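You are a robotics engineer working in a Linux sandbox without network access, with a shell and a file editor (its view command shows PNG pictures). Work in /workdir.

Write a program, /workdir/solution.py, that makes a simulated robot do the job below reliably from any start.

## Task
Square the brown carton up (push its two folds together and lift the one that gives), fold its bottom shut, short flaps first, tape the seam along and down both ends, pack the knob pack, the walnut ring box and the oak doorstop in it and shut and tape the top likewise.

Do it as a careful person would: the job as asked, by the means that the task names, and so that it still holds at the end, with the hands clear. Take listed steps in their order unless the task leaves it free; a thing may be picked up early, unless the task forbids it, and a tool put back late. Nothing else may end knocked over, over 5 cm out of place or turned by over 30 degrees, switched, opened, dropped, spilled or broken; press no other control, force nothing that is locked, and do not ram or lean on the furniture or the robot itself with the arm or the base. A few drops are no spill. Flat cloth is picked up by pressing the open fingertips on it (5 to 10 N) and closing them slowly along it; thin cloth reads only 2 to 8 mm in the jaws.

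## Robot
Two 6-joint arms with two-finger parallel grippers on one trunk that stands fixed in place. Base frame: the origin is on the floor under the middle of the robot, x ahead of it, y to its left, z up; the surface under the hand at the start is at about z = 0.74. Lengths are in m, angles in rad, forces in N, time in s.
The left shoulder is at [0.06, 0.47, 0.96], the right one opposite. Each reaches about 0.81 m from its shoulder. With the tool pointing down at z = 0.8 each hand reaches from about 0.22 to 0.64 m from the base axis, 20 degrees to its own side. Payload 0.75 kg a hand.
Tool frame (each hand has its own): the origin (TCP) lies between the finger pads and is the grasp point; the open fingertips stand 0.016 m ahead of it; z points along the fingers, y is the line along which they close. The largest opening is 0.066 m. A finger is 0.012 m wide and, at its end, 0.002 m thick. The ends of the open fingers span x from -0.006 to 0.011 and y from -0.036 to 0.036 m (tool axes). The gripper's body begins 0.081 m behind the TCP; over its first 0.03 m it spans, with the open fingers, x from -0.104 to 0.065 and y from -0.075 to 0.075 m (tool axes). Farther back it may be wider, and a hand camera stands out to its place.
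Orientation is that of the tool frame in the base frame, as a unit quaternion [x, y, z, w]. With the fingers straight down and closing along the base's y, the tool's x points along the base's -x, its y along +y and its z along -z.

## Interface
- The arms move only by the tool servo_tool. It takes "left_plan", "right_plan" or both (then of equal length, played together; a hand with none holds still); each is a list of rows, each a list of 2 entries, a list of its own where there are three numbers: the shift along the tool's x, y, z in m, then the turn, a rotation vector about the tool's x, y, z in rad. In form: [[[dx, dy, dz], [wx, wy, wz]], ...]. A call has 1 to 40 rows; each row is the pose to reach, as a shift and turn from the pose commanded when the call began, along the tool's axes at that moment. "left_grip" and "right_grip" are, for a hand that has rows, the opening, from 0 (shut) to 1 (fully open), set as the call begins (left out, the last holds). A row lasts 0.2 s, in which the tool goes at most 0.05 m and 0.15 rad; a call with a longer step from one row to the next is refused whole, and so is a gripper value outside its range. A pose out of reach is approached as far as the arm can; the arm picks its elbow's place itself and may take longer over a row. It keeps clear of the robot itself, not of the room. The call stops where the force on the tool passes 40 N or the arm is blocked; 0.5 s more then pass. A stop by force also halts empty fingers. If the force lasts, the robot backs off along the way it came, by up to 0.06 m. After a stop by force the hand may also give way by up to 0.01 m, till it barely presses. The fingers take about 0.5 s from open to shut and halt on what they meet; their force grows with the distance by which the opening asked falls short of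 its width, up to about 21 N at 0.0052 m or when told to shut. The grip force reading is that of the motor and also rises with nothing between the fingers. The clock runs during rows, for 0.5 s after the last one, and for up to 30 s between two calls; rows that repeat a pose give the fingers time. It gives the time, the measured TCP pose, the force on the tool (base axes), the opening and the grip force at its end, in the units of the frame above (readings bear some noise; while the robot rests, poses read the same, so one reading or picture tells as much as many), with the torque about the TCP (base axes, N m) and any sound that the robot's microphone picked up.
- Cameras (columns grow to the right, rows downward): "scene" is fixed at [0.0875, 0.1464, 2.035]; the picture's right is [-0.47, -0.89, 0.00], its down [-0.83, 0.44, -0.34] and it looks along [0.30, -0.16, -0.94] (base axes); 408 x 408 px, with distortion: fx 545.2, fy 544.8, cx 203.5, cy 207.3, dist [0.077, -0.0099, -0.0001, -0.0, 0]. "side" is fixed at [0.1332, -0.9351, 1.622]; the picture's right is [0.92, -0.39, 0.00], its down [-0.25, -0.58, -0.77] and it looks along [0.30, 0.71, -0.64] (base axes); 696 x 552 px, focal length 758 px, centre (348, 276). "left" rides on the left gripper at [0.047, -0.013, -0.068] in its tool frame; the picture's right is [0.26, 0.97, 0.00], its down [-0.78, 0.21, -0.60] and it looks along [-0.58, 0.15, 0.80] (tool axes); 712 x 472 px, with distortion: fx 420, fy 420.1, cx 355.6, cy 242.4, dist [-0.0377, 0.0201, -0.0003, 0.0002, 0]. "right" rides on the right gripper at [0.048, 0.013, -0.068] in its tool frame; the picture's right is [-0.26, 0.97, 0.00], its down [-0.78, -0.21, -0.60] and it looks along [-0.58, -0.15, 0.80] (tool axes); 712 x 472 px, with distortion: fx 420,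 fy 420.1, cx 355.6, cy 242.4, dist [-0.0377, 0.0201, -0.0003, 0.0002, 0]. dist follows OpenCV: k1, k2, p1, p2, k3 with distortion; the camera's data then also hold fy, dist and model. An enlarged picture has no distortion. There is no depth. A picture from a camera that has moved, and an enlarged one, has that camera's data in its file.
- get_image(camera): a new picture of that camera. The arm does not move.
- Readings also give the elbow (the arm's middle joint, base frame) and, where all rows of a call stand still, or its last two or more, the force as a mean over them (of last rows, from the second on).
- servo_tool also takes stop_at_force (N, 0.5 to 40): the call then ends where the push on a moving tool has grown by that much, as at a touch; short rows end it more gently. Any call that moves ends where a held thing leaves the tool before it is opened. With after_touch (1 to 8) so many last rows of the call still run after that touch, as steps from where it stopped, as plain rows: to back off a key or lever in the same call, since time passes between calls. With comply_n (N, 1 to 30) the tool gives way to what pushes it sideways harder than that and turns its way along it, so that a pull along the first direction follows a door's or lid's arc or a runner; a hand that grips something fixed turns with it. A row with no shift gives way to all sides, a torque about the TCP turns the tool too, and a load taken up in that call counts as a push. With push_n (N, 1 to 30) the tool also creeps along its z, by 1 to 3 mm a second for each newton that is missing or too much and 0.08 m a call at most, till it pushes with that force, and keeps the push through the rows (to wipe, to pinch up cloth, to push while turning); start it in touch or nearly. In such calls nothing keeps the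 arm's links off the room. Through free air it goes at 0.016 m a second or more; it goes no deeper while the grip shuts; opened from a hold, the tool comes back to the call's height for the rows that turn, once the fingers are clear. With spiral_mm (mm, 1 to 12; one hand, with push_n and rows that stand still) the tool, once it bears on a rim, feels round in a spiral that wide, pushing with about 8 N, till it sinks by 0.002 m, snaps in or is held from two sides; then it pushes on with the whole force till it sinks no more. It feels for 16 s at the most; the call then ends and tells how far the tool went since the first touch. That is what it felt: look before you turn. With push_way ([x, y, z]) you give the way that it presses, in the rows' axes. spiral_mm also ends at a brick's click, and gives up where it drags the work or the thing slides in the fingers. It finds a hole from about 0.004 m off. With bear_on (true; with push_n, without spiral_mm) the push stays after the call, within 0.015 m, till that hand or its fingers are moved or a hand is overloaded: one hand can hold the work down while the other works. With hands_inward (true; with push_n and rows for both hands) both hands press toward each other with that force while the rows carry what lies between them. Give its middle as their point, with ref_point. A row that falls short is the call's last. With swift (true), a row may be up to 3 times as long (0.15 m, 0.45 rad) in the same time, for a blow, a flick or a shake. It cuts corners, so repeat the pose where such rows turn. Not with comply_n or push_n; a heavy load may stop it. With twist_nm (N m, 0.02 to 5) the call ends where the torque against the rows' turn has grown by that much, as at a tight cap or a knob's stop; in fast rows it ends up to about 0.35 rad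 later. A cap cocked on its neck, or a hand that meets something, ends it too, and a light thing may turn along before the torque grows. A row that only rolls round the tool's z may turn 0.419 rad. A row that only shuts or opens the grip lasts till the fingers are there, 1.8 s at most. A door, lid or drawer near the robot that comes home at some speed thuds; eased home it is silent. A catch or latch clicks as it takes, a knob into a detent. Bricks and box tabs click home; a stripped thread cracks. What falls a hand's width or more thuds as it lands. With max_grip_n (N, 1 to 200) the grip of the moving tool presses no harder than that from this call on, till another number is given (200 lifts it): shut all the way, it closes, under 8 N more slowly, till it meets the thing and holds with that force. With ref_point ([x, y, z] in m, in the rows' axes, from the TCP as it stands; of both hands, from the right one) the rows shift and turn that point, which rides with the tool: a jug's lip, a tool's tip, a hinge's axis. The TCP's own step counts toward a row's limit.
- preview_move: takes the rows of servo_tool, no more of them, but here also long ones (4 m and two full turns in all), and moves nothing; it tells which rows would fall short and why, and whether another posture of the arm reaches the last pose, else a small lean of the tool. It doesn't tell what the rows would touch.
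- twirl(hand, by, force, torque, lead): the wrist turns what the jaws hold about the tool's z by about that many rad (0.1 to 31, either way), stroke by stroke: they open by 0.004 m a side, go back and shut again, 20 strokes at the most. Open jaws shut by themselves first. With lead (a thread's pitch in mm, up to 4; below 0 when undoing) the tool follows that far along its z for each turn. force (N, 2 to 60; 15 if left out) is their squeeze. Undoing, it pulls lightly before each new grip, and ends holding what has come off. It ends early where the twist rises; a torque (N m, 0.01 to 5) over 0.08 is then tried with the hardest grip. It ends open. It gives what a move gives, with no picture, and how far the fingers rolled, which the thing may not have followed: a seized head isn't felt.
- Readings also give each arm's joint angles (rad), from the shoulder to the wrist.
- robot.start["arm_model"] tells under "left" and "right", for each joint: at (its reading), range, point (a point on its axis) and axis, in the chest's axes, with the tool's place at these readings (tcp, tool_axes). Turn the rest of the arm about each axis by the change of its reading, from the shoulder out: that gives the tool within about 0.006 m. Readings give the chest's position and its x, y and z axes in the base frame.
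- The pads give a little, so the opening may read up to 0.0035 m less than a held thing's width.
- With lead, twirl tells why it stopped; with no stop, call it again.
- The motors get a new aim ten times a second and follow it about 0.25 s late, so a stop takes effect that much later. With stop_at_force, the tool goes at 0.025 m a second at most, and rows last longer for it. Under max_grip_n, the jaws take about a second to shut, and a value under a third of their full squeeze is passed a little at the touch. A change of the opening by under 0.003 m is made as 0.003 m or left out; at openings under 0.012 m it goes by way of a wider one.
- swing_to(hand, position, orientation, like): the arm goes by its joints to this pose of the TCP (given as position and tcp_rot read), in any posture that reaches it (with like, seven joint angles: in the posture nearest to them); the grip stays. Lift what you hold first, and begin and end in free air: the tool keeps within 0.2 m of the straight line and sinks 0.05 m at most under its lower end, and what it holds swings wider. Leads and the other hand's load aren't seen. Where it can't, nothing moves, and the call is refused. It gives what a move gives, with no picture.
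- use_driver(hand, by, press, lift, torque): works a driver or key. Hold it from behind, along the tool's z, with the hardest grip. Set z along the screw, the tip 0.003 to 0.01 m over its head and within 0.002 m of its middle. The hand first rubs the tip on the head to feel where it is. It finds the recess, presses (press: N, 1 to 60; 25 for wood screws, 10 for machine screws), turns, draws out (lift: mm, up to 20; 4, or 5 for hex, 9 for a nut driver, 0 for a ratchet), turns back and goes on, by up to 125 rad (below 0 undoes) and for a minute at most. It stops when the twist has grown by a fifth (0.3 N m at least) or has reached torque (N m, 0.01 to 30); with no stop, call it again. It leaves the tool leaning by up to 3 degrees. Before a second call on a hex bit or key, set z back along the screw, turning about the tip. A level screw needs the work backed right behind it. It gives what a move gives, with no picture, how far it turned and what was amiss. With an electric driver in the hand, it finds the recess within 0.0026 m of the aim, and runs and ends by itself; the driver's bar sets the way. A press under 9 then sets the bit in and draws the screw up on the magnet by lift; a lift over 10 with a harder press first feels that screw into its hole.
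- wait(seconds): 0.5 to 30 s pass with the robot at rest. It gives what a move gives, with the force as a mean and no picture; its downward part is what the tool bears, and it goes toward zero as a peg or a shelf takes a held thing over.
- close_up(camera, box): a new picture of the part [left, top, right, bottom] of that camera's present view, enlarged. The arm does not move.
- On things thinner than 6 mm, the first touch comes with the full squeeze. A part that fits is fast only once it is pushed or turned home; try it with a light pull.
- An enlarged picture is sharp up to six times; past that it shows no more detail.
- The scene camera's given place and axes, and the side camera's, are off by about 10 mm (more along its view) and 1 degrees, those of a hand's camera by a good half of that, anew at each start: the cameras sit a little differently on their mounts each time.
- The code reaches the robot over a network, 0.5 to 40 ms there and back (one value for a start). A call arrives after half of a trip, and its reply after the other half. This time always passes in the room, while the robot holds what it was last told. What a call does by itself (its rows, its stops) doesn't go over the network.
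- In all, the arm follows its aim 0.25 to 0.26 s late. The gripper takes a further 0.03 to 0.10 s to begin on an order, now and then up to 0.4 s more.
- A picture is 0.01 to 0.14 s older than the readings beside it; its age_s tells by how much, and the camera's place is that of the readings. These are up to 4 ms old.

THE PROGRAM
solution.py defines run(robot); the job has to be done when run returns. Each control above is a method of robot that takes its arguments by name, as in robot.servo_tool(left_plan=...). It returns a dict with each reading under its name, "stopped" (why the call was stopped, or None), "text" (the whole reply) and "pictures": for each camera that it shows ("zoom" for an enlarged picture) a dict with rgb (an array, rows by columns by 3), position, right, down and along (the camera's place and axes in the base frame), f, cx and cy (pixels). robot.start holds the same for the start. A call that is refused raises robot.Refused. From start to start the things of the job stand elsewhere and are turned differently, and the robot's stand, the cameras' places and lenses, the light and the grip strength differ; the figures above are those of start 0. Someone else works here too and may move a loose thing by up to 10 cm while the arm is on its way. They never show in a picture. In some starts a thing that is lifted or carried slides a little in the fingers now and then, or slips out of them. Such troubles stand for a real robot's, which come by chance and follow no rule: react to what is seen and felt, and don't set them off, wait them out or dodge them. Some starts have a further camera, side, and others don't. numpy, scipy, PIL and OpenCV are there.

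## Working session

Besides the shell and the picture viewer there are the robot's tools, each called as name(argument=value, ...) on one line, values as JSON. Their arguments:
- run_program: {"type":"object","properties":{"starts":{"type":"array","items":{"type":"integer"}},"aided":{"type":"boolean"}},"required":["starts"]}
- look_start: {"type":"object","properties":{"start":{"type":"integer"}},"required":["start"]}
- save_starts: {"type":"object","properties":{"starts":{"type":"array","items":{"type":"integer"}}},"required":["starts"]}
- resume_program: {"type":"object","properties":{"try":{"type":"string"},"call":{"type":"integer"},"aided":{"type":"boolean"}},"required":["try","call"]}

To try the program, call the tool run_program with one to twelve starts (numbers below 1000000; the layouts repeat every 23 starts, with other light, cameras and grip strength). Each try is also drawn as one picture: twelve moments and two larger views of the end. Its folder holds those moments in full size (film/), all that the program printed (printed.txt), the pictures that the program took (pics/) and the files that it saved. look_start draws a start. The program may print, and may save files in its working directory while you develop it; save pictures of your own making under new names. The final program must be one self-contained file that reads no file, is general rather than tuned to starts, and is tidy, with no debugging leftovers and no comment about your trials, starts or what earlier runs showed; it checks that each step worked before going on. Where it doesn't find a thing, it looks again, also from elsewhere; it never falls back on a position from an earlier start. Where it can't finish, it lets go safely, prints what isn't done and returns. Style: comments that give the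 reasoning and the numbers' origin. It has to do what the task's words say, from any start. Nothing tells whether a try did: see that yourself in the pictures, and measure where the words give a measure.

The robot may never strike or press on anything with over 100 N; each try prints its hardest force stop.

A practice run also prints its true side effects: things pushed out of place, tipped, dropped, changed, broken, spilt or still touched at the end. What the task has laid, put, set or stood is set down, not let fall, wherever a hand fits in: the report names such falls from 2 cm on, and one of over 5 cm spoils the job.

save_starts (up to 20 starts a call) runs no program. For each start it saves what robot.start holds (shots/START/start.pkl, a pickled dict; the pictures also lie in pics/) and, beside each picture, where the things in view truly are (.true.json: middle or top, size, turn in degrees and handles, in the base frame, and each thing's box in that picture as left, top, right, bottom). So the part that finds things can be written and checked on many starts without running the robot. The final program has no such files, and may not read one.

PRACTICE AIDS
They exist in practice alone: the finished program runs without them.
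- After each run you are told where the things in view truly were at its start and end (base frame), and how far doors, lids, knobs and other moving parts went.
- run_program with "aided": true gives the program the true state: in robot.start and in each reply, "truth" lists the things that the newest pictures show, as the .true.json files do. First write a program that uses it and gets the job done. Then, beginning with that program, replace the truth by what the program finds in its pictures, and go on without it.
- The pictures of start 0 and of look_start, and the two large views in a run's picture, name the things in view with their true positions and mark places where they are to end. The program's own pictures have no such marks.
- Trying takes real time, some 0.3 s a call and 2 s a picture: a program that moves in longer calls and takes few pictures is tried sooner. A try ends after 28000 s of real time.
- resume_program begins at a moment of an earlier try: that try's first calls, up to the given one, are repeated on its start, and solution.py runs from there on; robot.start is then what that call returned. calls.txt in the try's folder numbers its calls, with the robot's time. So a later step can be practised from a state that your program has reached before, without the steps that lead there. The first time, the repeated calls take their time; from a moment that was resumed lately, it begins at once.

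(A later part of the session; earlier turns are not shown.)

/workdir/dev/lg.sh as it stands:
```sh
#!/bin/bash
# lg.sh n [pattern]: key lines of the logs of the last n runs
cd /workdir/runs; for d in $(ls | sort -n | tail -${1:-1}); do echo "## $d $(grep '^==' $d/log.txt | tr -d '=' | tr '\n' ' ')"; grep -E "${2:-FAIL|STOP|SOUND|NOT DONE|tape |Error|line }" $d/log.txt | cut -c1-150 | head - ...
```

run_program(starts=[64,65,66,67,68,69,70,71,72,73,74,75], aided=true)

```text
start 64: the program ran to its end; ended at 1472 s after 828 calls; force stops 0; side effects: none; picture: runs/105_start64/film.png
truly, at the start (base frame, m): brown carton middle [0.341, -0.097, 0.742], turned -21.0 degrees; knob pack middle [0.433, 0.049, 0.756], turned 142.0 degrees; brown carton inside top [0.326, -0.136, 0.808], turned -21.0 degrees; walnut ring box middle [0.32, 0.132, 0.759], turned 68.0 degrees; oak doorstop middle [0.469, 0.224, 0.757], turned -31.0 degrees; brown carton back bottom flap middle [0.433, -0.22, 0.75], turned to 0.0 degrees (shut 90.0, open 0.0); brown carton front bottom flap middle [0.312, -0.173, 0.742], turned to 0.0 degrees (shut 90.0, open 0.0); brown carton left bottom flap middle [0.285, -0.158, 0.748], turned to 0.0 degrees (shut 90.0, open 0.0); brown carton back wall middle [0.462, -0.145, 0.75], turned to 178.0 degrees (shut 90.0, open 0.0); brown carton right bottom flap middle [0.462, -0.228, 0.744], turned to -0.0 degrees (shut 90.0, open 0.0); brown carton left wall middle [0.313, -0.086, 0.748], turned to 2.0 degrees (shut 90.0, open 0.0); red tape gun middle [0.423, -0.367, 0.769], turned 3.0 degrees; brown carton back top flap middle [0.492, -0.069, 0.75], turned to 0.0 degrees (shut 90.0, open 0.0); brown carton front top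 flap middle [0.371, -0.021, 0.742], turned to 0.0 degrees (shut 90.0, open 0.0); brown carton left top flap middle [0.342, -0.014, 0.748], turned to 0.0 degrees (shut 90.0, open 0.0); carton leaflet middle [0.71, -0.093, 0.873], turned -87.0 degrees
truly, at the end (base frame, m): brown carton middle [0.328, -0.09, 0.79], turned 145.0 degrees; knob pack middle [0.411, -0.079, 0.763], turned 52.0 degrees; brown carton inside top [0.366, -0.035, 0.748], turned 145.0 degrees; walnut ring box middle [0.379, -0.005, 0.763], turned 55.0 degrees; oak doorstop middle [0.312, -0.003, 0.764], turned -123.0 degrees
truly, parts that move: brown carton back bottom flap turns from 90 (shut) to 0 (open) degrees: 0 at the start, 0 to 90.4 on the way, 90.1 at the end; brown carton front bottom flap turns from 90 (shut) to 0 (open) degrees: 0 at the start, 0 to 90.5 on the way, 90.1 at the end; brown carton left bottom flap turns from 90 (shut) to 0 (open) degrees: 0 at the start, -10.6 to 147.7 on the way, 89.7 at the end; brown carton back wall turns from 90 (shut) to 0 (open) degrees: 178 at the start, 45 to 178 on the way, 93 at the end; brown carton right bottom flap turns from 90 (shut) to 0 (open) degrees: -0 at the start, -13.3 to 147.5 on the way, 89.7 at the end; brown carton left wall turns from 90 (shut) to 0 (open) degrees: 2 at the start, 2 to 135 on the way, 87 at the end; brown carton back top flap turns from 90 (shut) to 0 (open) degrees: 0 at the start, -0.9 to 90.4 on the way, 48.7 at the end; brown carton front top flap turns from 90 (shut) to 0 (open) degrees: 0 at the start, -1.8 to 90.4 on the way, 53.2 at the end

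start 65: the program ran to its end; ended at 1598 s after 872 calls; force stops 0; side effects: none; picture: runs/105_start65/film.png
truly, at the start (base frame, m): brown carton middle [0.467, -0.131, 0.742], turned -105.0 degrees; knob pack middle [0.501, 0.054, 0.756], turned -122.0 degrees; brown carton inside top [0.427, -0.12, 0.808], turned -105.0 degrees; walnut ring box middle [0.586, 0.173, 0.759], turned 112.0 degrees; oak doorstop middle [0.45, 0.17, 0.757], turned -4.0 degrees; brown carton left bottom flap middle [0.4, -0.082, 0.748], turned to 0.0 degrees (shut 90.0, open 0.0); brown carton front bottom flap middle [0.389, -0.11, 0.742], turned to 0.0 degrees (shut 90.0, open 0.0); brown carton back bottom flap middle [0.356, -0.236, 0.75], turned to 0.0 degrees (shut 90.0, open 0.0); brown carton left wall middle [0.475, -0.102, 0.748], turned to 2.0 degrees (shut 90.0, open 0.0); brown carton right bottom flap middle [0.352, -0.266, 0.744], turned to -0.0 degrees (shut 90.0, open 0.0); brown carton back wall middle [0.435, -0.257, 0.75], turned to 178.0 degrees (shut 90.0, open 0.0); brown carton right wall middle [0.427, -0.286, 0.744], turned to 2.0 degrees (shut 90.0, open 0.0); brown carton left top flap middle [0.55, -0.121, 0.748], turned to 0.0 degrees (shut 90.0, open 0.0); brown carton front top flap middle [0.546, -0.151, 0.742], turned to 0.0 degrees (shut 90.0, open 0.0); brown carton back top flap middle [0.513, -0.277, 0.75], turned to 0.0 degrees (shut 90.0, open 0.0); brown carton right top flap middle [0.502, -0.305, 0.744], turned to -0.0 degrees (shut 90.0, open 0.0)
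truly, at the end (base frame, m): brown carton middle [0.327, -0.085, 0.79], turned 148.0 degrees; knob pack middle [0.399, -0.069, 0.763], turned -127.0 degrees; brown carton inside top [0.362, -0.028, 0.748], turned 148.0 degrees; walnut ring box middle [0.342, -0.052, 0.764], turned -32.0 degrees; oak doorstop middle [0.307, 0.007, 0.764], turned -118.0 degrees; red tape gun middle [0.48, -0.46, 0.769], turned 10.0 degrees
truly, parts that move: brown carton left bottom flap turns from 90 (shut) to 0 (open) degrees: 0 at the start, -12.3 to 147.8 on the way, 89.7 at the end; brown carton front bottom flap turns from 90 (shut) to 0 (open) degrees: 0 at the start, 0 to 90.4 on the way, 90 at the end; brown carton back bottom flap turns from 90 (shut) to 0 (open) degrees: 0 at the start, 0 to 90.4 on the way, 90 at the end; brown carton left wall turns from 90 (shut) to 0 (open) degrees: 2 at the start, 2 to 135.1 on the way, 87 at the end; brown carton right bottom flap turns from 90 (shut) to 0 (open) degrees: -0 at the start, -11.1 to 147.3 on the way, 89.7 at the end; brown carton back wall turns from 90 (shut) to 0 (open) degrees: 178 at the start, 45 to 178 on the way, 93 at the end; brown carton right wall turns from 90 (shut) to 0 (open) degrees: 2 at the start, 2 to 135.1 on the way, 87 at the end; brown carton left top flap turns from 90 (shut) to 0 (open) degrees: 0 at the start, 0 to 145.4 on the way, 90 at the end

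start 66: the program ran to its end; ended at 1730 s after 963 calls; force stops 0; side effects: none; picture: runs/105_start66/film.png
truly, at the start (base frame, m): brown carton middle [0.44, -0.14, 0.742], turned -90.0 degrees; knob pack middle [0.612, -0.049, 0.756], turned 121.0 degrees; brown carton inside top [0.398, -0.14, 0.808], turned -90.0 degrees; walnut ring box middle [0.323, 0.123, 0.759], turned 63.0 degrees; oak doorstop middle [0.546, 0.146, 0.757], turned 141.0 degrees; brown carton back bottom flap middle [0.359, -0.27, 0.75], turned to 0.0 degrees (shut 90.0, open 0.0); brown carton front bottom flap middle [0.359, -0.14, 0.742], turned to 0.0 degrees (shut 90.0, open 0.0); brown carton back wall middle [0.44, -0.27, 0.75], turned to 178.0 degrees (shut 90.0, open 0.0); brown carton left bottom flap middle [0.363, -0.11, 0.748], turned to 0.0 degrees (shut 90.0, open 0.0); brown carton right bottom flap middle [0.362, -0.3, 0.744], turned to -0.0 degrees (shut 90.0, open 0.0); brown carton left wall middle [0.44, -0.11, 0.748], turned to 2.0 degrees (shut 90.0, open 0.0); brown carton right wall middle [0.44, -0.3, 0.744], turned to 2.0 degrees (shut 90.0, open 0.0); brown carton back top flap middle [0.521, -0.27, 0.75], turned to 0.0 degrees (shut 90.0, open 0.0); brown carton front top flap middle [0.521, -0.14, 0.742], turned to 0.0 degrees (shut 90.0, open 0.0); brown carton left top flap middle [0.517, -0.11, 0.748], turned to 0.0 degrees (shut 90.0, open 0.0); brown carton right top flap middle [0.517, -0.3, 0.744], turned to -0.0 degrees (shut 90.0, open 0.0)
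truly, at the end (base frame, m): brown carton middle [0.326, -0.08, 0.79], turned 147.0 degrees; knob pack middle [0.422, -0.051, 0.763], turned 59.0 degrees; brown carton inside top [0.362, -0.024, 0.748], turned 147.0 degrees; walnut ring box middle [0.341, -0.052, 0.763], turned 145.0 degrees; oak doorstop middle [0.308, 0.007, 0.764], turned -119.0 degrees; red tape gun middle [0.478, -0.511, 0.769], turned 10.0 degrees
truly, parts that move: brown carton back bottom flap turns from 90 (shut) to 0 (open) degrees: 0 at the start, 0 to 90.5 on the way, 90 at the end; brown carton front bottom flap turns from 90 (shut) to 0 (open) degrees: 0 at the start, 0 to 90.8 on the way, 90 at the end; brown carton back wall turns from 90 (shut) to 0 (open) degrees: 178 at the start, 45 to 178 on the way, 91.8 at the end; brown carton left bottom flap turns from 90 (shut) to 0 (open) degrees: 0 at the start, -12.7 to 147.1 on the way, 89.7 at the end; brown carton right bottom flap turns from 90 (shut) to 0 (open) degrees: -0 at the start, -10.3 to 147.7 on the way, 89.7 at the end; brown carton left wall turns from 90 (shut) to 0 (open) degrees: 2 at the start, 2 to 135 on the way, 88.2 at the end; brown carton right wall turns from 90 (shut) to 0 (open) degrees: 2 at the start, 2 to 135 on the way, 88.2 at the end; brown carton back top flap turns from 90 (shut) to 0 (open) degrees: 0 at the start, -1 to 90.4 on the way, 90.4 at the end

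start 67: the program ran to its end; ended at 2246 s after 1238 calls; force stops 0; side effects: none; picture: runs/105_start67/film.png
truly, at the start (base frame, m): brown carton middle [0.357, -0.199, 0.742], turned -110.0 degrees; knob pack middle [0.377, -0.025, 0.756], turned 15.0 degrees; brown carton inside top [0.318, -0.185, 0.808], turned -110.0 degrees; walnut ring box middle [0.316, 0.088, 0.759], turned -55.0 degrees; oak doorstop middle [0.505, 0.026, 0.757], turned -110.0 degrees; brown carton back wall middle [0.312, -0.321, 0.75], turned to 178.0 degrees (shut 90.0, open 0.0); brown carton left wall middle [0.368, -0.171, 0.748], turned to 2.0 degrees (shut 90.0, open 0.0); brown carton back bottom flap middle [0.236, -0.293, 0.75], turned to 0.0 degrees (shut 90.0, open 0.0); brown carton back top flap middle [0.388, -0.35, 0.75], turned to 0.0 degrees (shut 90.0, open 0.0); brown carton left bottom flap middle [0.295, -0.144, 0.748], turned to 0.0 degrees (shut 90.0, open 0.0); brown carton front bottom flap middle [0.281, -0.171, 0.742], turned to 0.0 degrees (shut 90.0, open 0.0); brown carton right wall middle [0.301, -0.35, 0.744], turned to 2.0 degrees (shut 90.0, open 0.0); brown carton left top flap middle [0.44, -0.198, 0.748], turned to 0.0 degrees (shut 90.0, open 0.0); brown carton front top flap middle [0.434, -0.228, 0.742], turned to 0.0 degrees (shut 90.0, open 0.0); brown carton right bottom flap middle [0.229, -0.322, 0.744], turned to -0.0 degrees (shut 90.0, open 0.0); brown carton right top flap middle [0.374, -0.376, 0.744], turned to -0.0 degrees (shut 90.0, open 0.0)
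truly, at the end (base frame, m): brown carton middle [0.334, -0.069, 0.79], turned 146.0 degrees; knob pack middle [0.426, -0.042, 0.763], turned -125.0 degrees; brown carton inside top [0.371, -0.013, 0.748], turned 146.0 degrees; walnut ring box middle [0.382, 0.013, 0.763], turned -34.0 degrees; oak doorstop middle [0.32, 0.019, 0.764], turned 53.0 degrees; red tape gun middle [0.474, -0.288, 0.789], turned 170.0 degrees
truly, parts that move: brown carton back wall turns from 90 (shut) to 0 (open) degrees: 178 at the start, 45 to 178 on the way, 92.7 at the end; brown carton left wall turns from 90 (shut) to 0 (open) degrees: 2 at the start, 2 to 135 on the way, 87.3 at the end; brown carton back bottom flap turns from 90 (shut) to 0 (open) degrees: 0 at the start, 0 to 90.4 on the way, 90 at the end; brown carton back top flap turns from 90 (shut) to 0 (open) degrees: 0 at the start, -0.4 to 87.9 on the way, 51.5 at the end; brown carton left bottom flap turns from 90 (shut) to 0 (open) degrees: 0 at the start, -13.2 to 148.2 on the way, 89.7 at the end; brown carton front bottom flap turns from 90 (shut) to 0 (open) degrees: 0 at the start, 0 to 90.4 on the way, 90 at the end; brown carton right wall turns from 90 (shut) to 0 (open) degrees: 2 at the start, 2 to 135 on the way, 87.3 at the end; brown carton left top flap turns from 90 (shut) to 0 (open) degrees: 0 at the start, 0 to 145.3 on the way, 88.5 at the end

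start 68: the program ran to its end; ended at 1370 s after 763 calls; force stops 0; side effects: none; picture: runs/105_start68/film.png
truly, at the start (base frame, m): brown carton middle [0.39, -0.124, 0.742], turned -98.0 degrees; knob pack middle [0.551, 0.024, 0.756], turned 0.0 degrees; brown carton inside top [0.349, -0.118, 0.808], turned -98.0 degrees; walnut ring box middle [0.576, 0.191, 0.759], turned -159.0 degrees; oak doorstop middle [0.368, 0.101, 0.757], turned -85.0 degrees; brown carton back wall middle [0.373, -0.253, 0.75], turned to 178.0 degrees (shut 90.0, open 0.0); brown carton back bottom flap middle [0.292, -0.241, 0.75], turned to 0.0 degrees (shut 90.0, open 0.0); brown carton right wall middle [0.368, -0.283, 0.744], turned to 2.0 degrees (shut 90.0, open 0.0); brown carton back top flap middle [0.453, -0.264, 0.75], turned to 0.0 degrees (shut 90.0, open 0.0); brown carton right bottom flap middle [0.292, -0.272, 0.744], turned to -0.0 degrees (shut 90.0, open 0.0); brown carton left wall middle [0.395, -0.094, 0.748], turned to 2.0 degrees (shut 90.0, open 0.0); brown carton front bottom flap middle [0.31, -0.113, 0.742], turned to 0.0 degrees (shut 90.0, open 0.0); brown carton right top flap middle [0.445, -0.293, 0.744], turned to -0.0 degrees (shut 90.0, open 0.0); brown carton left bottom flap middle [0.318, -0.083, 0.748], turned to 0.0 degrees (shut 90.0, open 0.0); brown carton front top flap middle [0.471, -0.135, 0.742], turned to 0.0 degrees (shut 90.0, open 0.0); brown carton left top flap middle [0.471, -0.105, 0.748], turned to 0.0 degrees (shut 90.0, open 0.0)
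truly, at the end (base frame, m): brown carton middle [0.329, -0.091, 0.79], turned 145.0 degrees; knob pack middle [0.422, -0.062, 0.763], turned 52.0 degrees; brown carton inside top [0.367, -0.036, 0.748], turned 145.0 degrees; walnut ring box middle [0.345, -0.06, 0.763], turned 58.0 degrees; oak doorstop middle [0.312, -0.007, 0.764], turned -123.0 degrees
truly, parts that move: brown carton back wall turns from 90 (shut) to 0 (open) degrees: 178 at the start, 45 to 178 on the way, 92.9 at the end; brown carton back bottom flap turns from 90 (shut) to 0 (open) degrees: 0 at the start, -1.1 to 90.4 on the way, 90 at the end; brown carton right wall turns from 90 (shut) to 0 (open) degrees: 2 at the start, 2 to 135 on the way, 87.1 at the end; brown carton back top flap turns from 90 (shut) to 0 (open) degrees: 0 at the start, 0 to 89.1 on the way, 48.8 at the end; brown carton right bottom flap turns from 90 (shut) to 0 (open) degrees: -0 at the start, -11.6 to 147.6 on the way, 89.7 at the end; brown carton left wall turns from 90 (shut) to 0 (open) degrees: 2 at the start, 2 to 135 on the way, 87.1 at the end; brown carton front bottom flap turns from 90 (shut) to 0 (open) degrees: 0 at the start, -0.8 to 90.4 on the way, 90 at the end; brown carton right top flap turns from 90 (shut) to 0 (open) degrees: -0 at the start, -0 to 142.3 on the way, 88.5 at the end

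start 69: the program ran to its end; ended at 2223 s after 1255 calls; force stops 0; side effects: none; picture: runs/105_start69/film.png
truly, at the start (base frame, m): knob pack middle [0.325, 0.195, 0.756], turned -173.0 degrees; brown carton inside top [0.39, -0.154, 0.808], turned -2.0 degrees; walnut ring box middle [0.596, 0.178, 0.759], turned -127.0 degrees; oak doorstop middle [0.393, 0.102, 0.757], turned 30.0 degrees; brown carton left top flap middle [0.364, -0.033, 0.748], turned to 0.0 degrees (shut 90.0, open 0.0); brown carton left wall middle [0.361, -0.111, 0.748], turned to 2.0 degrees (shut 90.0, open 0.0); brown carton left bottom flap middle [0.359, -0.188, 0.748], turned to 0.0 degrees (shut 90.0, open 0.0); brown carton front top flap middle [0.394, -0.03, 0.742], turned to 0.0 degrees (shut 90.0, open 0.0); brown carton front bottom flap middle [0.388, -0.193, 0.742], turned to 0.0 degrees (shut 90.0, open 0.0); brown carton back top flap middle [0.524, -0.035, 0.75], turned to 0.0 degrees (shut 90.0, open 0.0); brown carton back wall middle [0.521, -0.116, 0.75], turned to 178.0 degrees (shut 90.0, open 0.0); brown carton back bottom flap middle [0.518, -0.197, 0.75], turned to 0.0 degrees (shut 90.0, open 0.0)
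truly, at the end (base frame, m): brown carton middle [0.326, -0.093, 0.79], turned 145.0 degrees; knob pack middle [0.41, -0.081, 0.763], turned 54.0 degrees; brown carton inside top [0.364, -0.038, 0.748], turned 145.0 degrees; walnut ring box middle [0.341, -0.061, 0.764], turned 146.0 degrees; oak doorstop middle [0.316, 0.002, 0.764], turned 53.0 degrees; red tape gun middle [0.452, -0.46, 0.769], turned 14.0 degrees
truly, parts that move: brown carton left top flap turns from 90 (shut) to 0 (open) degrees: 0 at the start, 0 to 145.2 on the way, 90 at the end; brown carton left wall turns from 90 (shut) to 0 (open) degrees: 2 at the start, 2 to 135 on the way, 87.1 at the end; brown carton left bottom flap turns from 90 (shut) to 0 (open) degrees: 0 at the start, -12.1 to 147.7 on the way, 89.7 at the end; brown carton front top flap turns from 90 (shut) to 0 (open) degrees: 0 at the start, -1.9 to 90.4 on the way, 90.3 at the end; brown carton front bottom flap turns from 90 (shut) to 0 (open) degrees: 0 at the start, -0.7 to 90.5 on the way, 90 at the end; brown carton back top flap turns from 90 (shut) to 0 (open) degrees: 0 at the start, -1.7 to 90.4 on the way, 90.4 at the end; brown carton back wall turns from 90 (shut) to 0 (open) degrees: 178 at the start, 45 to 178 on the way, 92.9 at the end; brown carton back bottom flap turns from 90 (shut) to 0 (open) degrees: 0 at the start, -1.5 to 90.4 on the way, 90 at the end

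start 70: the program ran to its end; ended at 1700 s after 917 calls; force stops 0; side effects: none; picture: runs/105_start70/film.png
truly, at the start (base frame, m): brown carton middle [0.457, -0.094, 0.742], turned -110.0 degrees; knob pack middle [0.571, 0.137, 0.756], turned 24.0 degrees; brown carton inside top [0.417, -0.079, 0.808], turned -110.0 degrees; walnut ring box middle [0.362, 0.078, 0.759], turned 71.0 degrees; oak doorstop middle [0.395, 0.205, 0.757], turned -154.0 degrees; brown carton back bottom flap middle [0.335, -0.187, 0.75], turned to 0.0 degrees (shut 90.0, open 0.0); brown carton front bottom flap middle [0.38, -0.066, 0.742], turned to 0.0 degrees (shut 90.0, open 0.0); brown carton left bottom flap middle [0.394, -0.039, 0.748], turned to 0.0 degrees (shut 90.0, open 0.0); brown carton right bottom flap middle [0.329, -0.217, 0.744], turned to -0.0 degrees (shut 90.0, open 0.0); brown carton back wall middle [0.412, -0.216, 0.75], turned to 178.0 degrees (shut 90.0, open 0.0); brown carton left wall middle [0.467, -0.066, 0.748], turned to 2.0 degrees (shut 90.0, open 0.0); brown carton right wall middle [0.401, -0.244, 0.744], turned to 2.0 degrees (shut 90.0, open 0.0); brown carton back top flap middle [0.488, -0.244, 0.75], turned to 0.0 degrees (shut 90.0, open 0.0); brown carton left top flap middle [0.54, -0.092, 0.748], turned to 0.0 degrees (shut 90.0, open 0.0); brown carton front top flap middle [0.533, -0.122, 0.742], turned to 0.0 degrees (shut 90.0, open 0.0); brown carton right top flap middle [0.474, -0.271, 0.744], turned to -0.0 degrees (shut 90.0, open 0.0)
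truly, at the end (base frame, m): brown carton middle [0.326, -0.084, 0.79], turned 145.0 degrees; knob pack middle [0.418, -0.06, 0.763], turned 57.0 degrees; brown carton inside top [0.365, -0.029, 0.748], turned 145.0 degrees; walnut ring box middle [0.38, -0.001, 0.763], turned 146.0 degrees; oak doorstop middle [0.313, 0.004, 0.764], turned -122.0 degrees; red tape gun middle [0.415, -0.421, 0.769], turned 15.0 degrees
truly, parts that move: brown carton back bottom flap turns from 90 (shut) to 0 (open) degrees: 0 at the start, 0 to 90.5 on the way, 90 at the end; brown carton front bottom flap turns from 90 (shut) to 0 (open) degrees: 0 at the start, 0 to 90.7 on the way, 90 at the end; brown carton left bottom flap turns from 90 (shut) to 0 (open) degrees: 0 at the start, -11.4 to 146.9 on the way, 89.7 at the end; brown carton right bottom flap turns from 90 (shut) to 0 (open) degrees: -0 at the start, -11.5 to 148.4 on the way, 89.7 at the end; brown carton back wall turns from 90 (shut) to 0 (open) degrees: 178 at the start, 45 to 178 on the way, 92 at the end; brown carton left wall turns from 90 (shut) to 0 (open) degrees: 2 at the start, 2 to 135 on the way, 88 at the end; brown carton right wall turns from 90 (shut) to 0 (open) degrees: 2 at the start, 2 to 135 on the way, 88 at the end; brown carton back top flap turns from 90 (shut) to 0 (open) degrees: 0 at the start, -1.6 to 90.4 on the way, 90.4 at the end

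start 71: the program ran to its end; ended at 1684 s after 936 calls; force stops 0; side effects: none; picture: runs/105_start71/film.png
truly, at the start (base frame, m): brown carton middle [0.352, -0.09, 0.742], turned -94.0 degrees; knob pack middle [0.533, 0.064, 0.756], turned 8.0 degrees; brown carton inside top [0.31, -0.087, 0.808], turned -94.0 degrees; walnut ring box middle [0.395, 0.084, 0.759], turned -30.0 degrees; oak doorstop middle [0.358, 0.196, 0.757], turned 122.0 degrees; brown carton back wall middle [0.343, -0.219, 0.75], turned to 178.0 degrees (shut 90.0, open 0.0); brown carton back top flap middle [0.424, -0.225, 0.75], turned to 0.0 degrees (shut 90.0, open 0.0); brown carton front top flap middle [0.433, -0.096, 0.742], turned to 0.0 degrees (shut 90.0, open 0.0); brown carton back bottom flap middle [0.261, -0.214, 0.75], turned to 0.0 degrees (shut 90.0, open 0.0); brown carton left wall middle [0.354, -0.06, 0.748], turned to 2.0 degrees (shut 90.0, open 0.0); brown carton left top flap middle [0.431, -0.065, 0.748], turned to 0.0 degrees (shut 90.0, open 0.0); brown carton front bottom flap middle [0.271, -0.084, 0.742], turned to 0.0 degrees (shut 90.0, open 0.0); brown carton left bottom flap middle [0.277, -0.054, 0.748], turned to 0.0 degrees (shut 90.0, open 0.0); red tape gun middle [0.414, -0.452, 0.769], turned 17.0 degrees; carton leaflet middle [0.709, -0.167, 0.873], turned -90.0 degrees; drawer leaflet middle [0.711, 0.3, 0.873], turned 90.0 degrees
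truly, at the end (base frame, m): brown carton middle [0.325, -0.094, 0.79], turned 145.0 degrees; knob pack middle [0.406, -0.085, 0.763], turned -127.0 degrees; brown carton inside top [0.363, -0.04, 0.748], turned 145.0 degrees; walnut ring box middle [0.377, -0.011, 0.763], turned -35.0 degrees; oak doorstop middle [0.308, -0.005, 0.764], turned -125.0 degrees; red tape gun middle [0.411, -0.453, 0.769], turned 16.0 degrees
truly, parts that move: brown carton back wall turns from 90 (shut) to 0 (open) degrees: 178 at the start, 45 to 178 on the way, 92.9 at the end; brown carton back top flap turns from 90 (shut) to 0 (open) degrees: 0 at the start, -0.6 to 90.4 on the way, 90.4 at the end; brown carton front top flap turns from 90 (shut) to 0 (open) degrees: 0 at the start, -1.1 to 90.4 on the way, 90.3 at the end; brown carton back bottom flap turns from 90 (shut) to 0 (open) degrees: 0 at the start, 0 to 90.4 on the way, 90 at the end; brown carton left wall turns from 90 (shut) to 0 (open) degrees: 2 at the start, 2 to 135 on the way, 87.1 at the end; brown carton left top flap turns from 90 (shut) to 0 (open) degrees: 0 at the start, 0 to 145.3 on the way, 90 at the end; brown carton front bottom flap turns from 90 (shut) to 0 (open) degrees: 0 at the start, 0 to 90.4 on the way, 90 at the end; brown carton left bottom flap turns from 90 (shut) to 0 (open) degrees: 0 at the start, -11.4 to 148 on the way, 89.7 at the end

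start 72: the program ran to its end; ended at 1703 s after 989 calls; force stops 0; side effects: none; picture: runs/105_start72/film.png
truly, at the start (base frame, m): brown carton middle [0.499, -0.115, 0.742], turned -101.0 degrees; knob pack middle [0.5, 0.044, 0.756], turned -12.0 degrees; brown carton inside top [0.458, -0.107, 0.808], turned -101.0 degrees; walnut ring box middle [0.314, 0.145, 0.759], turned -36.0 degrees; oak doorstop middle [0.473, 0.191, 0.757], turned 162.0 degrees; brown carton back bottom flap middle [0.394, -0.227, 0.75], turned to 0.0 degrees (shut 90.0, open 0.0); brown carton back wall middle [0.474, -0.242, 0.75], turned to 178.0 degrees (shut 90.0, open 0.0); brown carton front bottom flap middle [0.42, -0.099, 0.742], turned to 0.0 degrees (shut 90.0, open 0.0); brown carton left bottom flap middle [0.429, -0.07, 0.748], turned to 0.0 degrees (shut 90.0, open 0.0); brown carton back top flap middle [0.554, -0.258, 0.75], turned to 0.0 degrees (shut 90.0, open 0.0); brown carton left wall middle [0.505, -0.086, 0.748], turned to 2.0 degrees (shut 90.0, open 0.0); red tape gun middle [0.467, -0.42, 0.769], turned 6.0 degrees; brown carton front top flap middle [0.579, -0.131, 0.742], turned to 0.0 degrees (shut 90.0, open 0.0); brown carton left top flap middle [0.581, -0.101, 0.748], turned to 0.0 degrees (shut 90.0, open 0.0); carton leaflet middle [0.761, -0.153, 0.873], turned -92.0 degrees
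truly, at the end (base frame, m): brown carton middle [0.329, -0.087, 0.79], turned 145.0 degrees; knob pack middle [0.413, -0.076, 0.763], turned -125.0 degrees; brown carton inside top [0.368, -0.032, 0.748], turned 145.0 degrees; walnut ring box middle [0.38, 0.002, 0.764], turned -36.0 degrees; oak doorstop middle [0.315, 0.001, 0.764], turned -122.0 degrees; red tape gun middle [0.464, -0.417, 0.769], turned 12.0 degrees; brown carton left top flap middle [0.416, -0.068, 0.834], turned to 90.0 degrees (shut 90.0, open 0.0); parquetry leaflet middle [0.761, -0.61, 0.873], turned 90.0 degrees; brown carton left wall middle [0.444, -0.086, 0.79], turned to 87.1 degrees (shut 90.0, open 0.0); brown carton front top flap middle [0.348, -0.06, 0.838], turned to 90.3 degrees (shut 90.0, open 0.0)
truly, parts that move: brown carton back bottom flap turns from 90 (shut) to 0 (open) degrees: 0 at the start, 0 to 90.4 on the way, 90 at the end; brown carton back wall turns from 90 (shut) to 0 (open) degrees: 178 at the start, 45 to 178 on the way, 92.9 at the end; brown carton front bottom flap turns from 90 (shut) to 0 (open) degrees: 0 at the start, 0 to 90.4 on the way, 90 at the end; brown carton left bottom flap turns from 90 (shut) to 0 (open) degrees: 0 at the start, -10.7 to 147.6 on the way, 89.7 at the end; brown carton back top flap turns from 90 (shut) to 0 (open) degrees: 0 at the start, -0.9 to 90.4 on the way, 90.4 at the end; brown carton left wall turns from 90 (shut) to 0 (open) degrees: 2 at the start, 2 to 135 on the way, 87.1 at the end; brown carton front top flap turns from 90 (shut) to 0 (open) degrees: 0 at the start, -2.9 to 90.4 on the way, 90.3 at the end; brown carton left top flap turns from 90 (shut) to 0 (open) degrees: 0 at the start, 0 to 145.3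 on the way, 90 at the end

start 73: the program ran to its end; ended at 1605 s after 893 calls; force stops 0; side effects: none; picture: runs/105_start73/film.png
truly, at the start (base frame, m): brown carton middle [0.466, -0.102, 0.742], turned -105.0 degrees; knob pack middle [0.434, 0.086, 0.756], turned 160.0 degrees; brown carton inside top [0.426, -0.091, 0.808], turned -105.0 degrees; walnut ring box middle [0.313, -0.013, 0.759], turned -89.0 degrees; oak doorstop middle [0.51, 0.171, 0.757], turned 7.0 degrees; brown carton back bottom flap middle [0.354, -0.206, 0.75], turned to 0.0 degrees (shut 90.0, open 0.0); brown carton back wall middle [0.432, -0.227, 0.75], turned to 178.0 degrees (shut 90.0, open 0.0); brown carton right bottom flap middle [0.35, -0.236, 0.744], turned to -0.0 degrees (shut 90.0, open 0.0); brown carton right wall middle [0.424, -0.256, 0.744], turned to 2.0 degrees (shut 90.0, open 0.0); brown carton front bottom flap middle [0.388, -0.08, 0.742], turned to 0.0 degrees (shut 90.0, open 0.0); brown carton back top flap middle [0.511, -0.249, 0.75], turned to 0.0 degrees (shut 90.0, open 0.0); brown carton left bottom flap middle [0.4, -0.052, 0.748], turned to 0.0 degrees (shut 90.0, open 0.0); brown carton right top flap middle [0.499, -0.277, 0.744], turned to -0.0 degrees (shut 90.0, open 0.0); brown carton left wall middle [0.474, -0.073, 0.748], turned to 2.0 degrees (shut 90.0, open 0.0); brown carton front top flap middle [0.545, -0.123, 0.742], turned to 0.0 degrees (shut 90.0, open 0.0); brown carton left top flap middle [0.549, -0.093, 0.748], turned to 0.0 degrees (shut 90.0, open 0.0)
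truly, at the end (base frame, m): brown carton middle [0.331, -0.081, 0.79], turned 145.0 degrees; knob pack middle [0.428, -0.052, 0.763], turned -125.0 degrees; brown carton inside top [0.369, -0.026, 0.748], turned 145.0 degrees; walnut ring box middle [0.382, 0.005, 0.764], turned -126.0 degrees; oak doorstop middle [0.314, 0.006, 0.764], turned -124.0 degrees; red tape gun middle [0.461, -0.457, 0.769], turned 14.0 degrees
truly, parts that move: brown carton back bottom flap turns from 90 (shut) to 0 (open) degrees: 0 at the start, -1 to 90.4 on the way, 90 at the end; brown carton back wall turns from 90 (shut) to 0 (open) degrees: 178 at the start, 45 to 178 on the way, 92.8 at the end; brown carton right bottom flap turns from 90 (shut) to 0 (open) degrees: -0 at the start, -11 to 147.8 on the way, 89.7 at the end; brown carton right wall turns from 90 (shut) to 0 (open) degrees: 2 at the start, 2 to 135.1 on the way, 87.2 at the end; brown carton front bottom flap turns from 90 (shut) to 0 (open) degrees: 0 at the start, -0.5 to 90.4 on the way, 90 at the end; brown carton back top flap turns from 90 (shut) to 0 (open) degrees: 0 at the start, -0.4 to 90.4 on the way, 90.4 at the end; brown carton left bottom flap turns from 90 (shut) to 0 (open) degrees: 0 at the start, -12.6 to 147.6 on the way, 89.7 at the end; brown carton right top flap turns from 90 (shut) to 0 (open) degrees: -0 at the start, -0 to 142.2 on the way, 90 at the end

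start 74: the program ran to its end; ended at 1806 s after 989 calls; force stops 0; side effects: parcel gun on the floor; picture: runs/105_start74/film.png
truly, at the start (base frame, m): brown carton middle [0.408, -0.118, 0.742], turned -118.0 degrees; knob pack middle [0.563, 0.187, 0.756], turned -176.0 degrees; brown carton inside top [0.371, -0.098, 0.808], turned -118.0 degrees; walnut ring box middle [0.391, 0.209, 0.759], turned -65.0 degrees; oak doorstop middle [0.446, 0.09, 0.757], turned 39.0 degrees; brown carton back bottom flap middle [0.275, -0.194, 0.75], turned to 0.0 degrees (shut 90.0, open 0.0); brown carton front bottom flap middle [0.336, -0.079, 0.742], turned to 0.0 degrees (shut 90.0, open 0.0); brown carton left bottom flap middle [0.354, -0.055, 0.748], turned to 0.0 degrees (shut 90.0, open 0.0); brown carton right bottom flap middle [0.264, -0.222, 0.744], turned to -0.0 degrees (shut 90.0, open 0.0); brown carton back wall middle [0.346, -0.232, 0.75], turned to 178.0 degrees (shut 90.0, open 0.0); brown carton left wall middle [0.422, -0.092, 0.748], turned to 2.0 degrees (shut 90.0, open 0.0); brown carton left top flap middle [0.49, -0.129, 0.748], turned to 0.0 degrees (shut 90.0, open 0.0); brown carton back top flap middle [0.418, -0.271, 0.75], turned to 0.0 degrees (shut 90.0, open 0.0); brown carton front top flap middle [0.479, -0.157, 0.742], turned to 0.0 degrees (shut 90.0, open 0.0)
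truly, at the end (base frame, m): brown carton middle [0.327, -0.087, 0.79], turned 143.0 degrees; knob pack middle [0.411, -0.079, 0.763], turned 54.0 degrees; brown carton inside top [0.368, -0.034, 0.748], turned 143.0 degrees; walnut ring box middle [0.382, -0.007, 0.763], turned -38.0 degrees; oak doorstop middle [0.322, 0.009, 0.764], turned 49.0 degrees
truly, parts that move: brown carton back bottom flap turns from 90 (shut) to 0 (open) degrees: 0 at the start, -1.9 to 90.4 on the way, 90.1 at the end; brown carton front bottom flap turns from 90 (shut) to 0 (open) degrees: 0 at the start, -1.8 to 90.4 on the way, 90.1 at the end; brown carton left bottom flap turns from 90 (shut) to 0 (open) degrees: 0 at the start, -9.7 to 147.8 on the way, 89.7 at the end; brown carton right bottom flap turns from 90 (shut) to 0 (open) degrees: -0 at the start, -12.3 to 147.2 on the way, 89.7 at the end; brown carton back wall turns from 90 (shut) to 0 (open) degrees: 178 at the start, 45 to 178 on the way, 93 at the end; brown carton left wall turns from 90 (shut) to 0 (open) degrees: 2 at the start, 2 to 135 on the way, 87 at the end; brown carton left top flap turns from 90 (shut) to 0 (open) degrees: 0 at the start, 0 to 145.4 on the way, 88.6 at the end; brown carton back top flap turns from 90 (shut) to 0 (open) degrees: 0 at the start, -0.4 to 90.4 on the way, 48.9 at the end

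start 75: the program ran to its end; ended at 1686 s after 925 calls; force stops 1, the hardest at 40 N; side effects: none; picture: runs/105_start75/film.png
truly, at the start (base frame, m): brown carton middle [0.321, -0.143, 0.742], turned -101.0 degrees; knob pack middle [0.517, -0.065, 0.756], turned -52.0 degrees; brown carton inside top [0.28, -0.135, 0.808], turned -101.0 degrees; walnut ring box middle [0.358, 0.026, 0.759], turned 142.0 degrees; oak doorstop middle [0.488, 0.101, 0.757], turned -169.0 degrees; brown carton back top flap middle [0.376, -0.286, 0.75], turned to 0.0 degrees (shut 90.0, open 0.0); brown carton back wall middle [0.297, -0.271, 0.75], turned to 178.0 degrees (shut 90.0, open 0.0); brown carton front top flap middle [0.401, -0.159, 0.742], turned to 0.0 degrees (shut 90.0, open 0.0); brown carton left top flap middle [0.403, -0.128, 0.748], turned to 0.0 degrees (shut 90.0, open 0.0); brown carton left bottom flap middle [0.251, -0.099, 0.748], turned to 0.0 degrees (shut 90.0, open 0.0); brown carton left wall middle [0.327, -0.114, 0.748], turned to 2.0 degrees (shut 90.0, open 0.0); brown carton back bottom flap middle [0.217, -0.255, 0.75], turned to 0.0 degrees (shut 90.0, open 0.0); brown carton front bottom flap middle [0.241, -0.128, 0.742], turned to 0.0 degrees (shut 90.0, open 0.0); carton leaflet middle [0.706, -0.254, 0.873], turned -90.0 degrees; red tape gun middle [0.415, -0.544, 0.769], turned 15.0 degrees
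truly, at the end (base frame, m): brown carton middle [0.32, -0.083, 0.79], turned 146.0 degrees; knob pack middle [0.418, -0.056, 0.763], turned -125.0 degrees; brown carton inside top [0.357, -0.028, 0.748], turned 146.0 degrees; walnut ring box middle [0.377, 0.002, 0.762], turned 145.0 degrees; oak doorstop middle [0.311, 0.011, 0.764], turned 52.0 degrees; red tape gun middle [0.416, -0.542, 0.769], turned 14.0 degrees
truly, parts that move: brown carton back top flap turns from 90 (shut) to 0 (open) degrees: 0 at the start, -1.2 to 90.4 on the way, 90.4 at the end; brown carton back wall turns from 90 (shut) to 0 (open) degrees: 178 at the start, 45 to 178 on the way, 90.2 at the end; brown carton front top flap turns from 90 (shut) to 0 (open) degrees: 0 at the start, -1.4 to 90.4 on the way, 90.3 at the end; brown carton left top flap turns from 90 (shut) to 0 (open) degrees: 0 at the start, 0 to 144.9 on the way, 90 at the end; brown carton left bottom flap turns from 90 (shut) to 0 (open) degrees: 0 at the start, -11.8 to 146.8 on the way, 89.7 at the end; brown carton left wall turns from 90 (shut) to 0 (open) degrees: 2 at the start, 2 to 135 on the way, 89.8 at the end; brown carton back bottom flap turns from 90 (shut) to 0 (open) degrees: 0 at the start, 0 to 91.3 on the way, 90 at the end; brown carton front bottom flap turns from 90 (shut) to 0 (open) degrees: 0 at the start, 0 to 91.6 on the way, 90 at the end
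```

```bash
cd /workdir; dev/lg.sh 12 "FAIL|STOP|SOUND|NOT DONE|tape [01]|Error|line |GUN" 16
```

```text
## 105_start64  cal 54  survey 107  square 246  stand 270  gun 373  bottom 462  over 494  one 551  two 588  three 622 
462 tape 1.00 [60. 60.]
737 before GUN [ 416 -418  948] yaw -95.0 tilt 55 age 0
739 after GUN [ 416 -418  948] yaw -95.0 tilt 55 age 2
741 FAIL shut>bring_gun>see_gun>check_gun : the tape gun is not in the hand
771 FAIL shut>find_gun>w>turn_gun_over>close_in>plan>in_reach : the work is out of reach
797 FAIL shut>find_gun>w>turn_gun_over>close_in>plan>in_reach : the work is out of reach
823 FAIL shut>find_gun>w>turn_gun_over>close_in>plan>in_reach : the work is out of reach
NOT DONE top
## 105_start65  cal 52  survey 104  square 204  stand 229  gun 329  bottom 420  over 454  one 513  two 559  three 593  gun 790  top 871 
420 tape 1.00 [60. 60.]
698 before GUN [ 384 -408  942] yaw -131.0 tilt 54 age 0
700 after GUN [ 384 -408  942] yaw -131.0 tilt 54 age 2
702 FAIL shut>bring_gun>see_gun>check_gun : the tape gun is not in the hand
871 tape 1.00 [70. 70.]
## 105_start66  cal 49  survey 104  square 214  stand 239  gun 356  bottom 445  over 506  one 555  two 617  three 672  gun 883  top 962 
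445 tape 1.00 [60. 60.]
783 before GUN [ 371 -377  942] yaw -170.0 tilt 55 age 0
785 after GUN [ 371 -377  942] yaw -170.0 tilt 55 age 2
788 FAIL shut>bring_gun>see_gun>check_gun : the tape gun is not in the hand
962 tape 1.00 [70. 70.]
## 105_start67  cal 52  survey 126  square 265  stand 290  gun 391  bottom 476  over 508  one 557  two 594  three 627 
78 FAIL survey>feel_table : something has been put where the table was to be felt
476 tape 1.00 [60. 35.]
734 before GUN [ 361 -370  939] yaw -170.0 tilt 54 age 0
736 after GUN [ 361 -370  939] yaw -170.0 tilt 54 age 2
739 FAIL shut>bring_gun>see_gun>check_gun : the tape gun is not in the hand
794 topple_gun GUN [ 480 -386  789] yaw 170.0 tilt 90 age 0
840 topple_gun GUN [ 494 -339  789] yaw 153.0 tilt 90 age 1
886 topple_gun GUN [ 521 -297  789] yaw 134.0 tilt 90 age 1
907 FAIL shut>find_gun>find : the tape gun is not to be seen
957 topple_gun GUN [ 479 -339  789] yaw 156.0 tilt 90 age 0
1003 topple_gun GUN [ 504 -291  789] yaw 144.0 tilt 90 age 1
1049 topple_gun GUN [ 472 -341  789] yaw 166.0 tilt 90 age 0
1070 FAIL shut>find_gun>find : the tape gun is not to be seen
1120 topple_gun GUN [ 487 -287  789] yaw 159.0 tilt 90 age 1
1166 topple_gun GUN [ 471 -341  789] yaw -180.0 tilt 90 age 0
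1212 topple_gun GUN [ 474 -288  789] yaw 170.0 tilt 90 age 1
## 105_start68  cal 53  survey 107  square 210  stand 235  gun 333  bottom 419  over 454  one 507  two 543  three 576 
419 tape 1.00 [60. 60.]
672 before GUN [ 380 -408  943] yaw -130.0 tilt 54 age 0
674 after GUN [ 380 -408  943] yaw -130.0 tilt 54 age 2
676 FAIL shut>bring_gun>see_gun>check_gun : the tape gun is not in the hand
706 FAIL shut>find_gun>w>turn_gun_over>close_in>plan>in_reach : the work is out of reach
732 FAIL shut>find_gun>w>turn_gun_over>close_in>plan>in_reach : the work is out of reach
758 FAIL shut>find_gun>w>turn_gun_over>close_in>plan>in_reach : the work is out of reach
NOT DONE top
## 105_start69  cal 55  survey 109  square 233  stand 257  gun 359  bottom 446  over 485  one 537  two 568  three 598  gun 1169  top 1254 
446 tape 1.00 [60. 60.]
706 before GUN [ 358 -380  942] yaw -166.0 tilt 56 age 0
708 after GUN [ 470 -408  789] yaw -171.0 tilt 90 age 0
711 FAIL shut>bring_gun>see_gun>check_gun : the tape gun is not in the hand
766 topple_gun GUN [ 465 -358  789] yaw 174.0 tilt 90 age 0
813 topple_gun GUN [ 476 -308  789] yaw 160.0 tilt 90 age 1
860 topple_gun GUN [ 501 -253  789] yaw 157.0 tilt 90 age 1
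881 FAIL shut>find_gun>find : the tape gun is not to be seen
931 topple_gun GUN [ 480 -309  789] yaw 179.0 tilt 90 age 1
977 topple_gun GUN [ 484 -273  789] yaw 171.0 tilt 90 age 1
1024 topple_gun GUN [ 477 -398  767] yaw -158.0 tilt 176 age 0
1045 FAIL shut>find_gun>find : the tape gun is not to be seen
1089 turn_gun_over GUN [ 420 -423  769] yaw 43.0 tilt 0 age 0
1254 tape 1.00 [70. 70.]
## 105_start70  cal 53  survey 107  square 254  stand 280  gun 374  bottom 459  over 491  one 548  two 583  three 617  gun 834  top 916 
459 tape 1.00 [60. 60.]
719 before GUN [ 370 -371  940] yaw -168.0 tilt 56 age 0
721 after GUN [ 370 -371  940] yaw -168.0 tilt 56 age 2
724 FAIL shut>bring_gun>see_gun>check_gun : the tape gun is not in the hand
768 turn_gun_over GUN [ 428 -384  769] yaw 91.0 tilt 0 age 0
916 tape 1.00 [70. 70.]
## 105_start71  cal 58  survey 109  square 240  stand 266  gun 379  bottom 471  over 503  one 585  two 642  three 676  gun 851  top 935 
471 tape 1.00 [60. 60.]
772 before GUN [ 357 -376  943] yaw -168.0 tilt 55 age 0
774 after GUN [ 492 -312  769] yaw 129.0 tilt 0 age 0
777 FAIL shut>bring_gun>see_gun>check_gun : the tape gun is not in the hand
935 tape 1.00 [70. 70.]
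## 105_start72  cal 52  survey 110  square 236  stand 276  gun 369  bottom 462  over 496  one 552  two 586  three 619  gun 814 
462 tape 1.00 [55. 60.]
730 before GUN [ 363 -370  941] yaw -171.0 tilt 54 age 0
732 after GUN [ 455 -322  769] yaw 174.0 tilt 0 age 0
735 FAIL shut>bring_gun>see_gun>check_gun : the tape gun is not in the hand
891 FAIL shut>tidy_gun>put_gun_back>grip : row 1 (row 1: the arm can't take that pose from this posture; short by 0.0 m and 0.052 rad)
902 FAIL let_go let_go>put_gun_back>see_gun>check_gun the tape gun is not in the hand
911 FAIL let_go let_go>put_gun_back>see_gun>check_gun the tape gun is not in the hand
920 FAIL let_go let_go>put_gun_back>see_gun>check_gun the tape gun is not in the hand
926 FAIL shut>tidy_gun>put_gun_back>see_gun>check_gun : the tape gun is not in the hand
936 FAIL let_go let_go>put_gun_back>see_gun>check_gun the tape gun is not in the hand
945 FAIL let_go let_go>put_gun_back>see_gun>check_gun the tape gun is not in the hand
954 FAIL let_go let_go>put_gun_back>see_gun>check_gun the tape gun is not in the hand
960 FAIL shut>tidy_gun>put_gun_back>see_gun>check_gun : the tape gun is not in the hand
970 FAIL let_go let_go>put_gun_back>see_gun>check_gun the tape gun is not in the hand
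979 FAIL let_go let_go>put_gun_back>see_gun>check_gun the tape gun is not in the hand
988 FAIL let_go let_go>put_gun_back>see_gun>check_gun the tape gun is not in the hand
## 105_start73  cal 56  survey 118  square 250  stand 275  gun 383  bottom 470  over 504  one 556  two 591  three 622  gun 804  top 892 
470 tape 1.00 [60. 60.]
723 before GUN [ 387 -402  943] yaw -130.0 tilt 55 age 0
725 after GUN [ 387 -402  943] yaw -130.0 tilt 55 age 2
727 FAIL shut>bring_gun>see_gun>check_gun : the tape gun is not in the hand
892 tape 1.00 [70. 70.]
## 105_start74  cal 52  survey 104  square 240  stand 264  gun 373  bottom 465  over 498  one 572  two 658  three 692 
465 tape 1.00 [60. 40.]
578 FAIL set_aside>pick>close_in>plan>choose : there is no room for the oak doorstop
793 before GUN [ 367 -378  938] yaw -164.0 tilt 60 age 0
795 after GUN [ 367 -378  938] yaw -164.0 tilt 60 age 2
798 FAIL shut>bring_gun>see_gun>check_gun : the tape gun is not in the hand
862 FAIL shut>find_gun>find : the tape gun is not to be seen
923 FAIL shut>find_gun>find : the tape gun is not to be seen
984 FAIL shut>find_gun>find : the tape gun is not to be seen
NOT DONE top
## 105_start75  cal 56  survey 114  square 264  stand 290  gun 411  bottom 498  over 529  one 582  two 613  three 647  gun 841  top 924 
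225 STOP stopped in row 2 (right hand): the force on the tool passed its limit at 40 N (the readings are from after the
225 FAIL square_up>square>fold : stopped in row 2 (right hand): the force on the tool passed its limit at 40 N (the readings are from
498 tape 1.00 [60. 60.]
754 before GUN [ 381 -403  944] yaw -132.0 tilt 55 age 0
756 after GUN [ 449 -288  769] yaw -155.0 tilt 0 age 0
758 FAIL shut>bring_gun>see_gun>check_gun : the tape gun is not in the hand
924 tape 1.00 [70. 70.]
```

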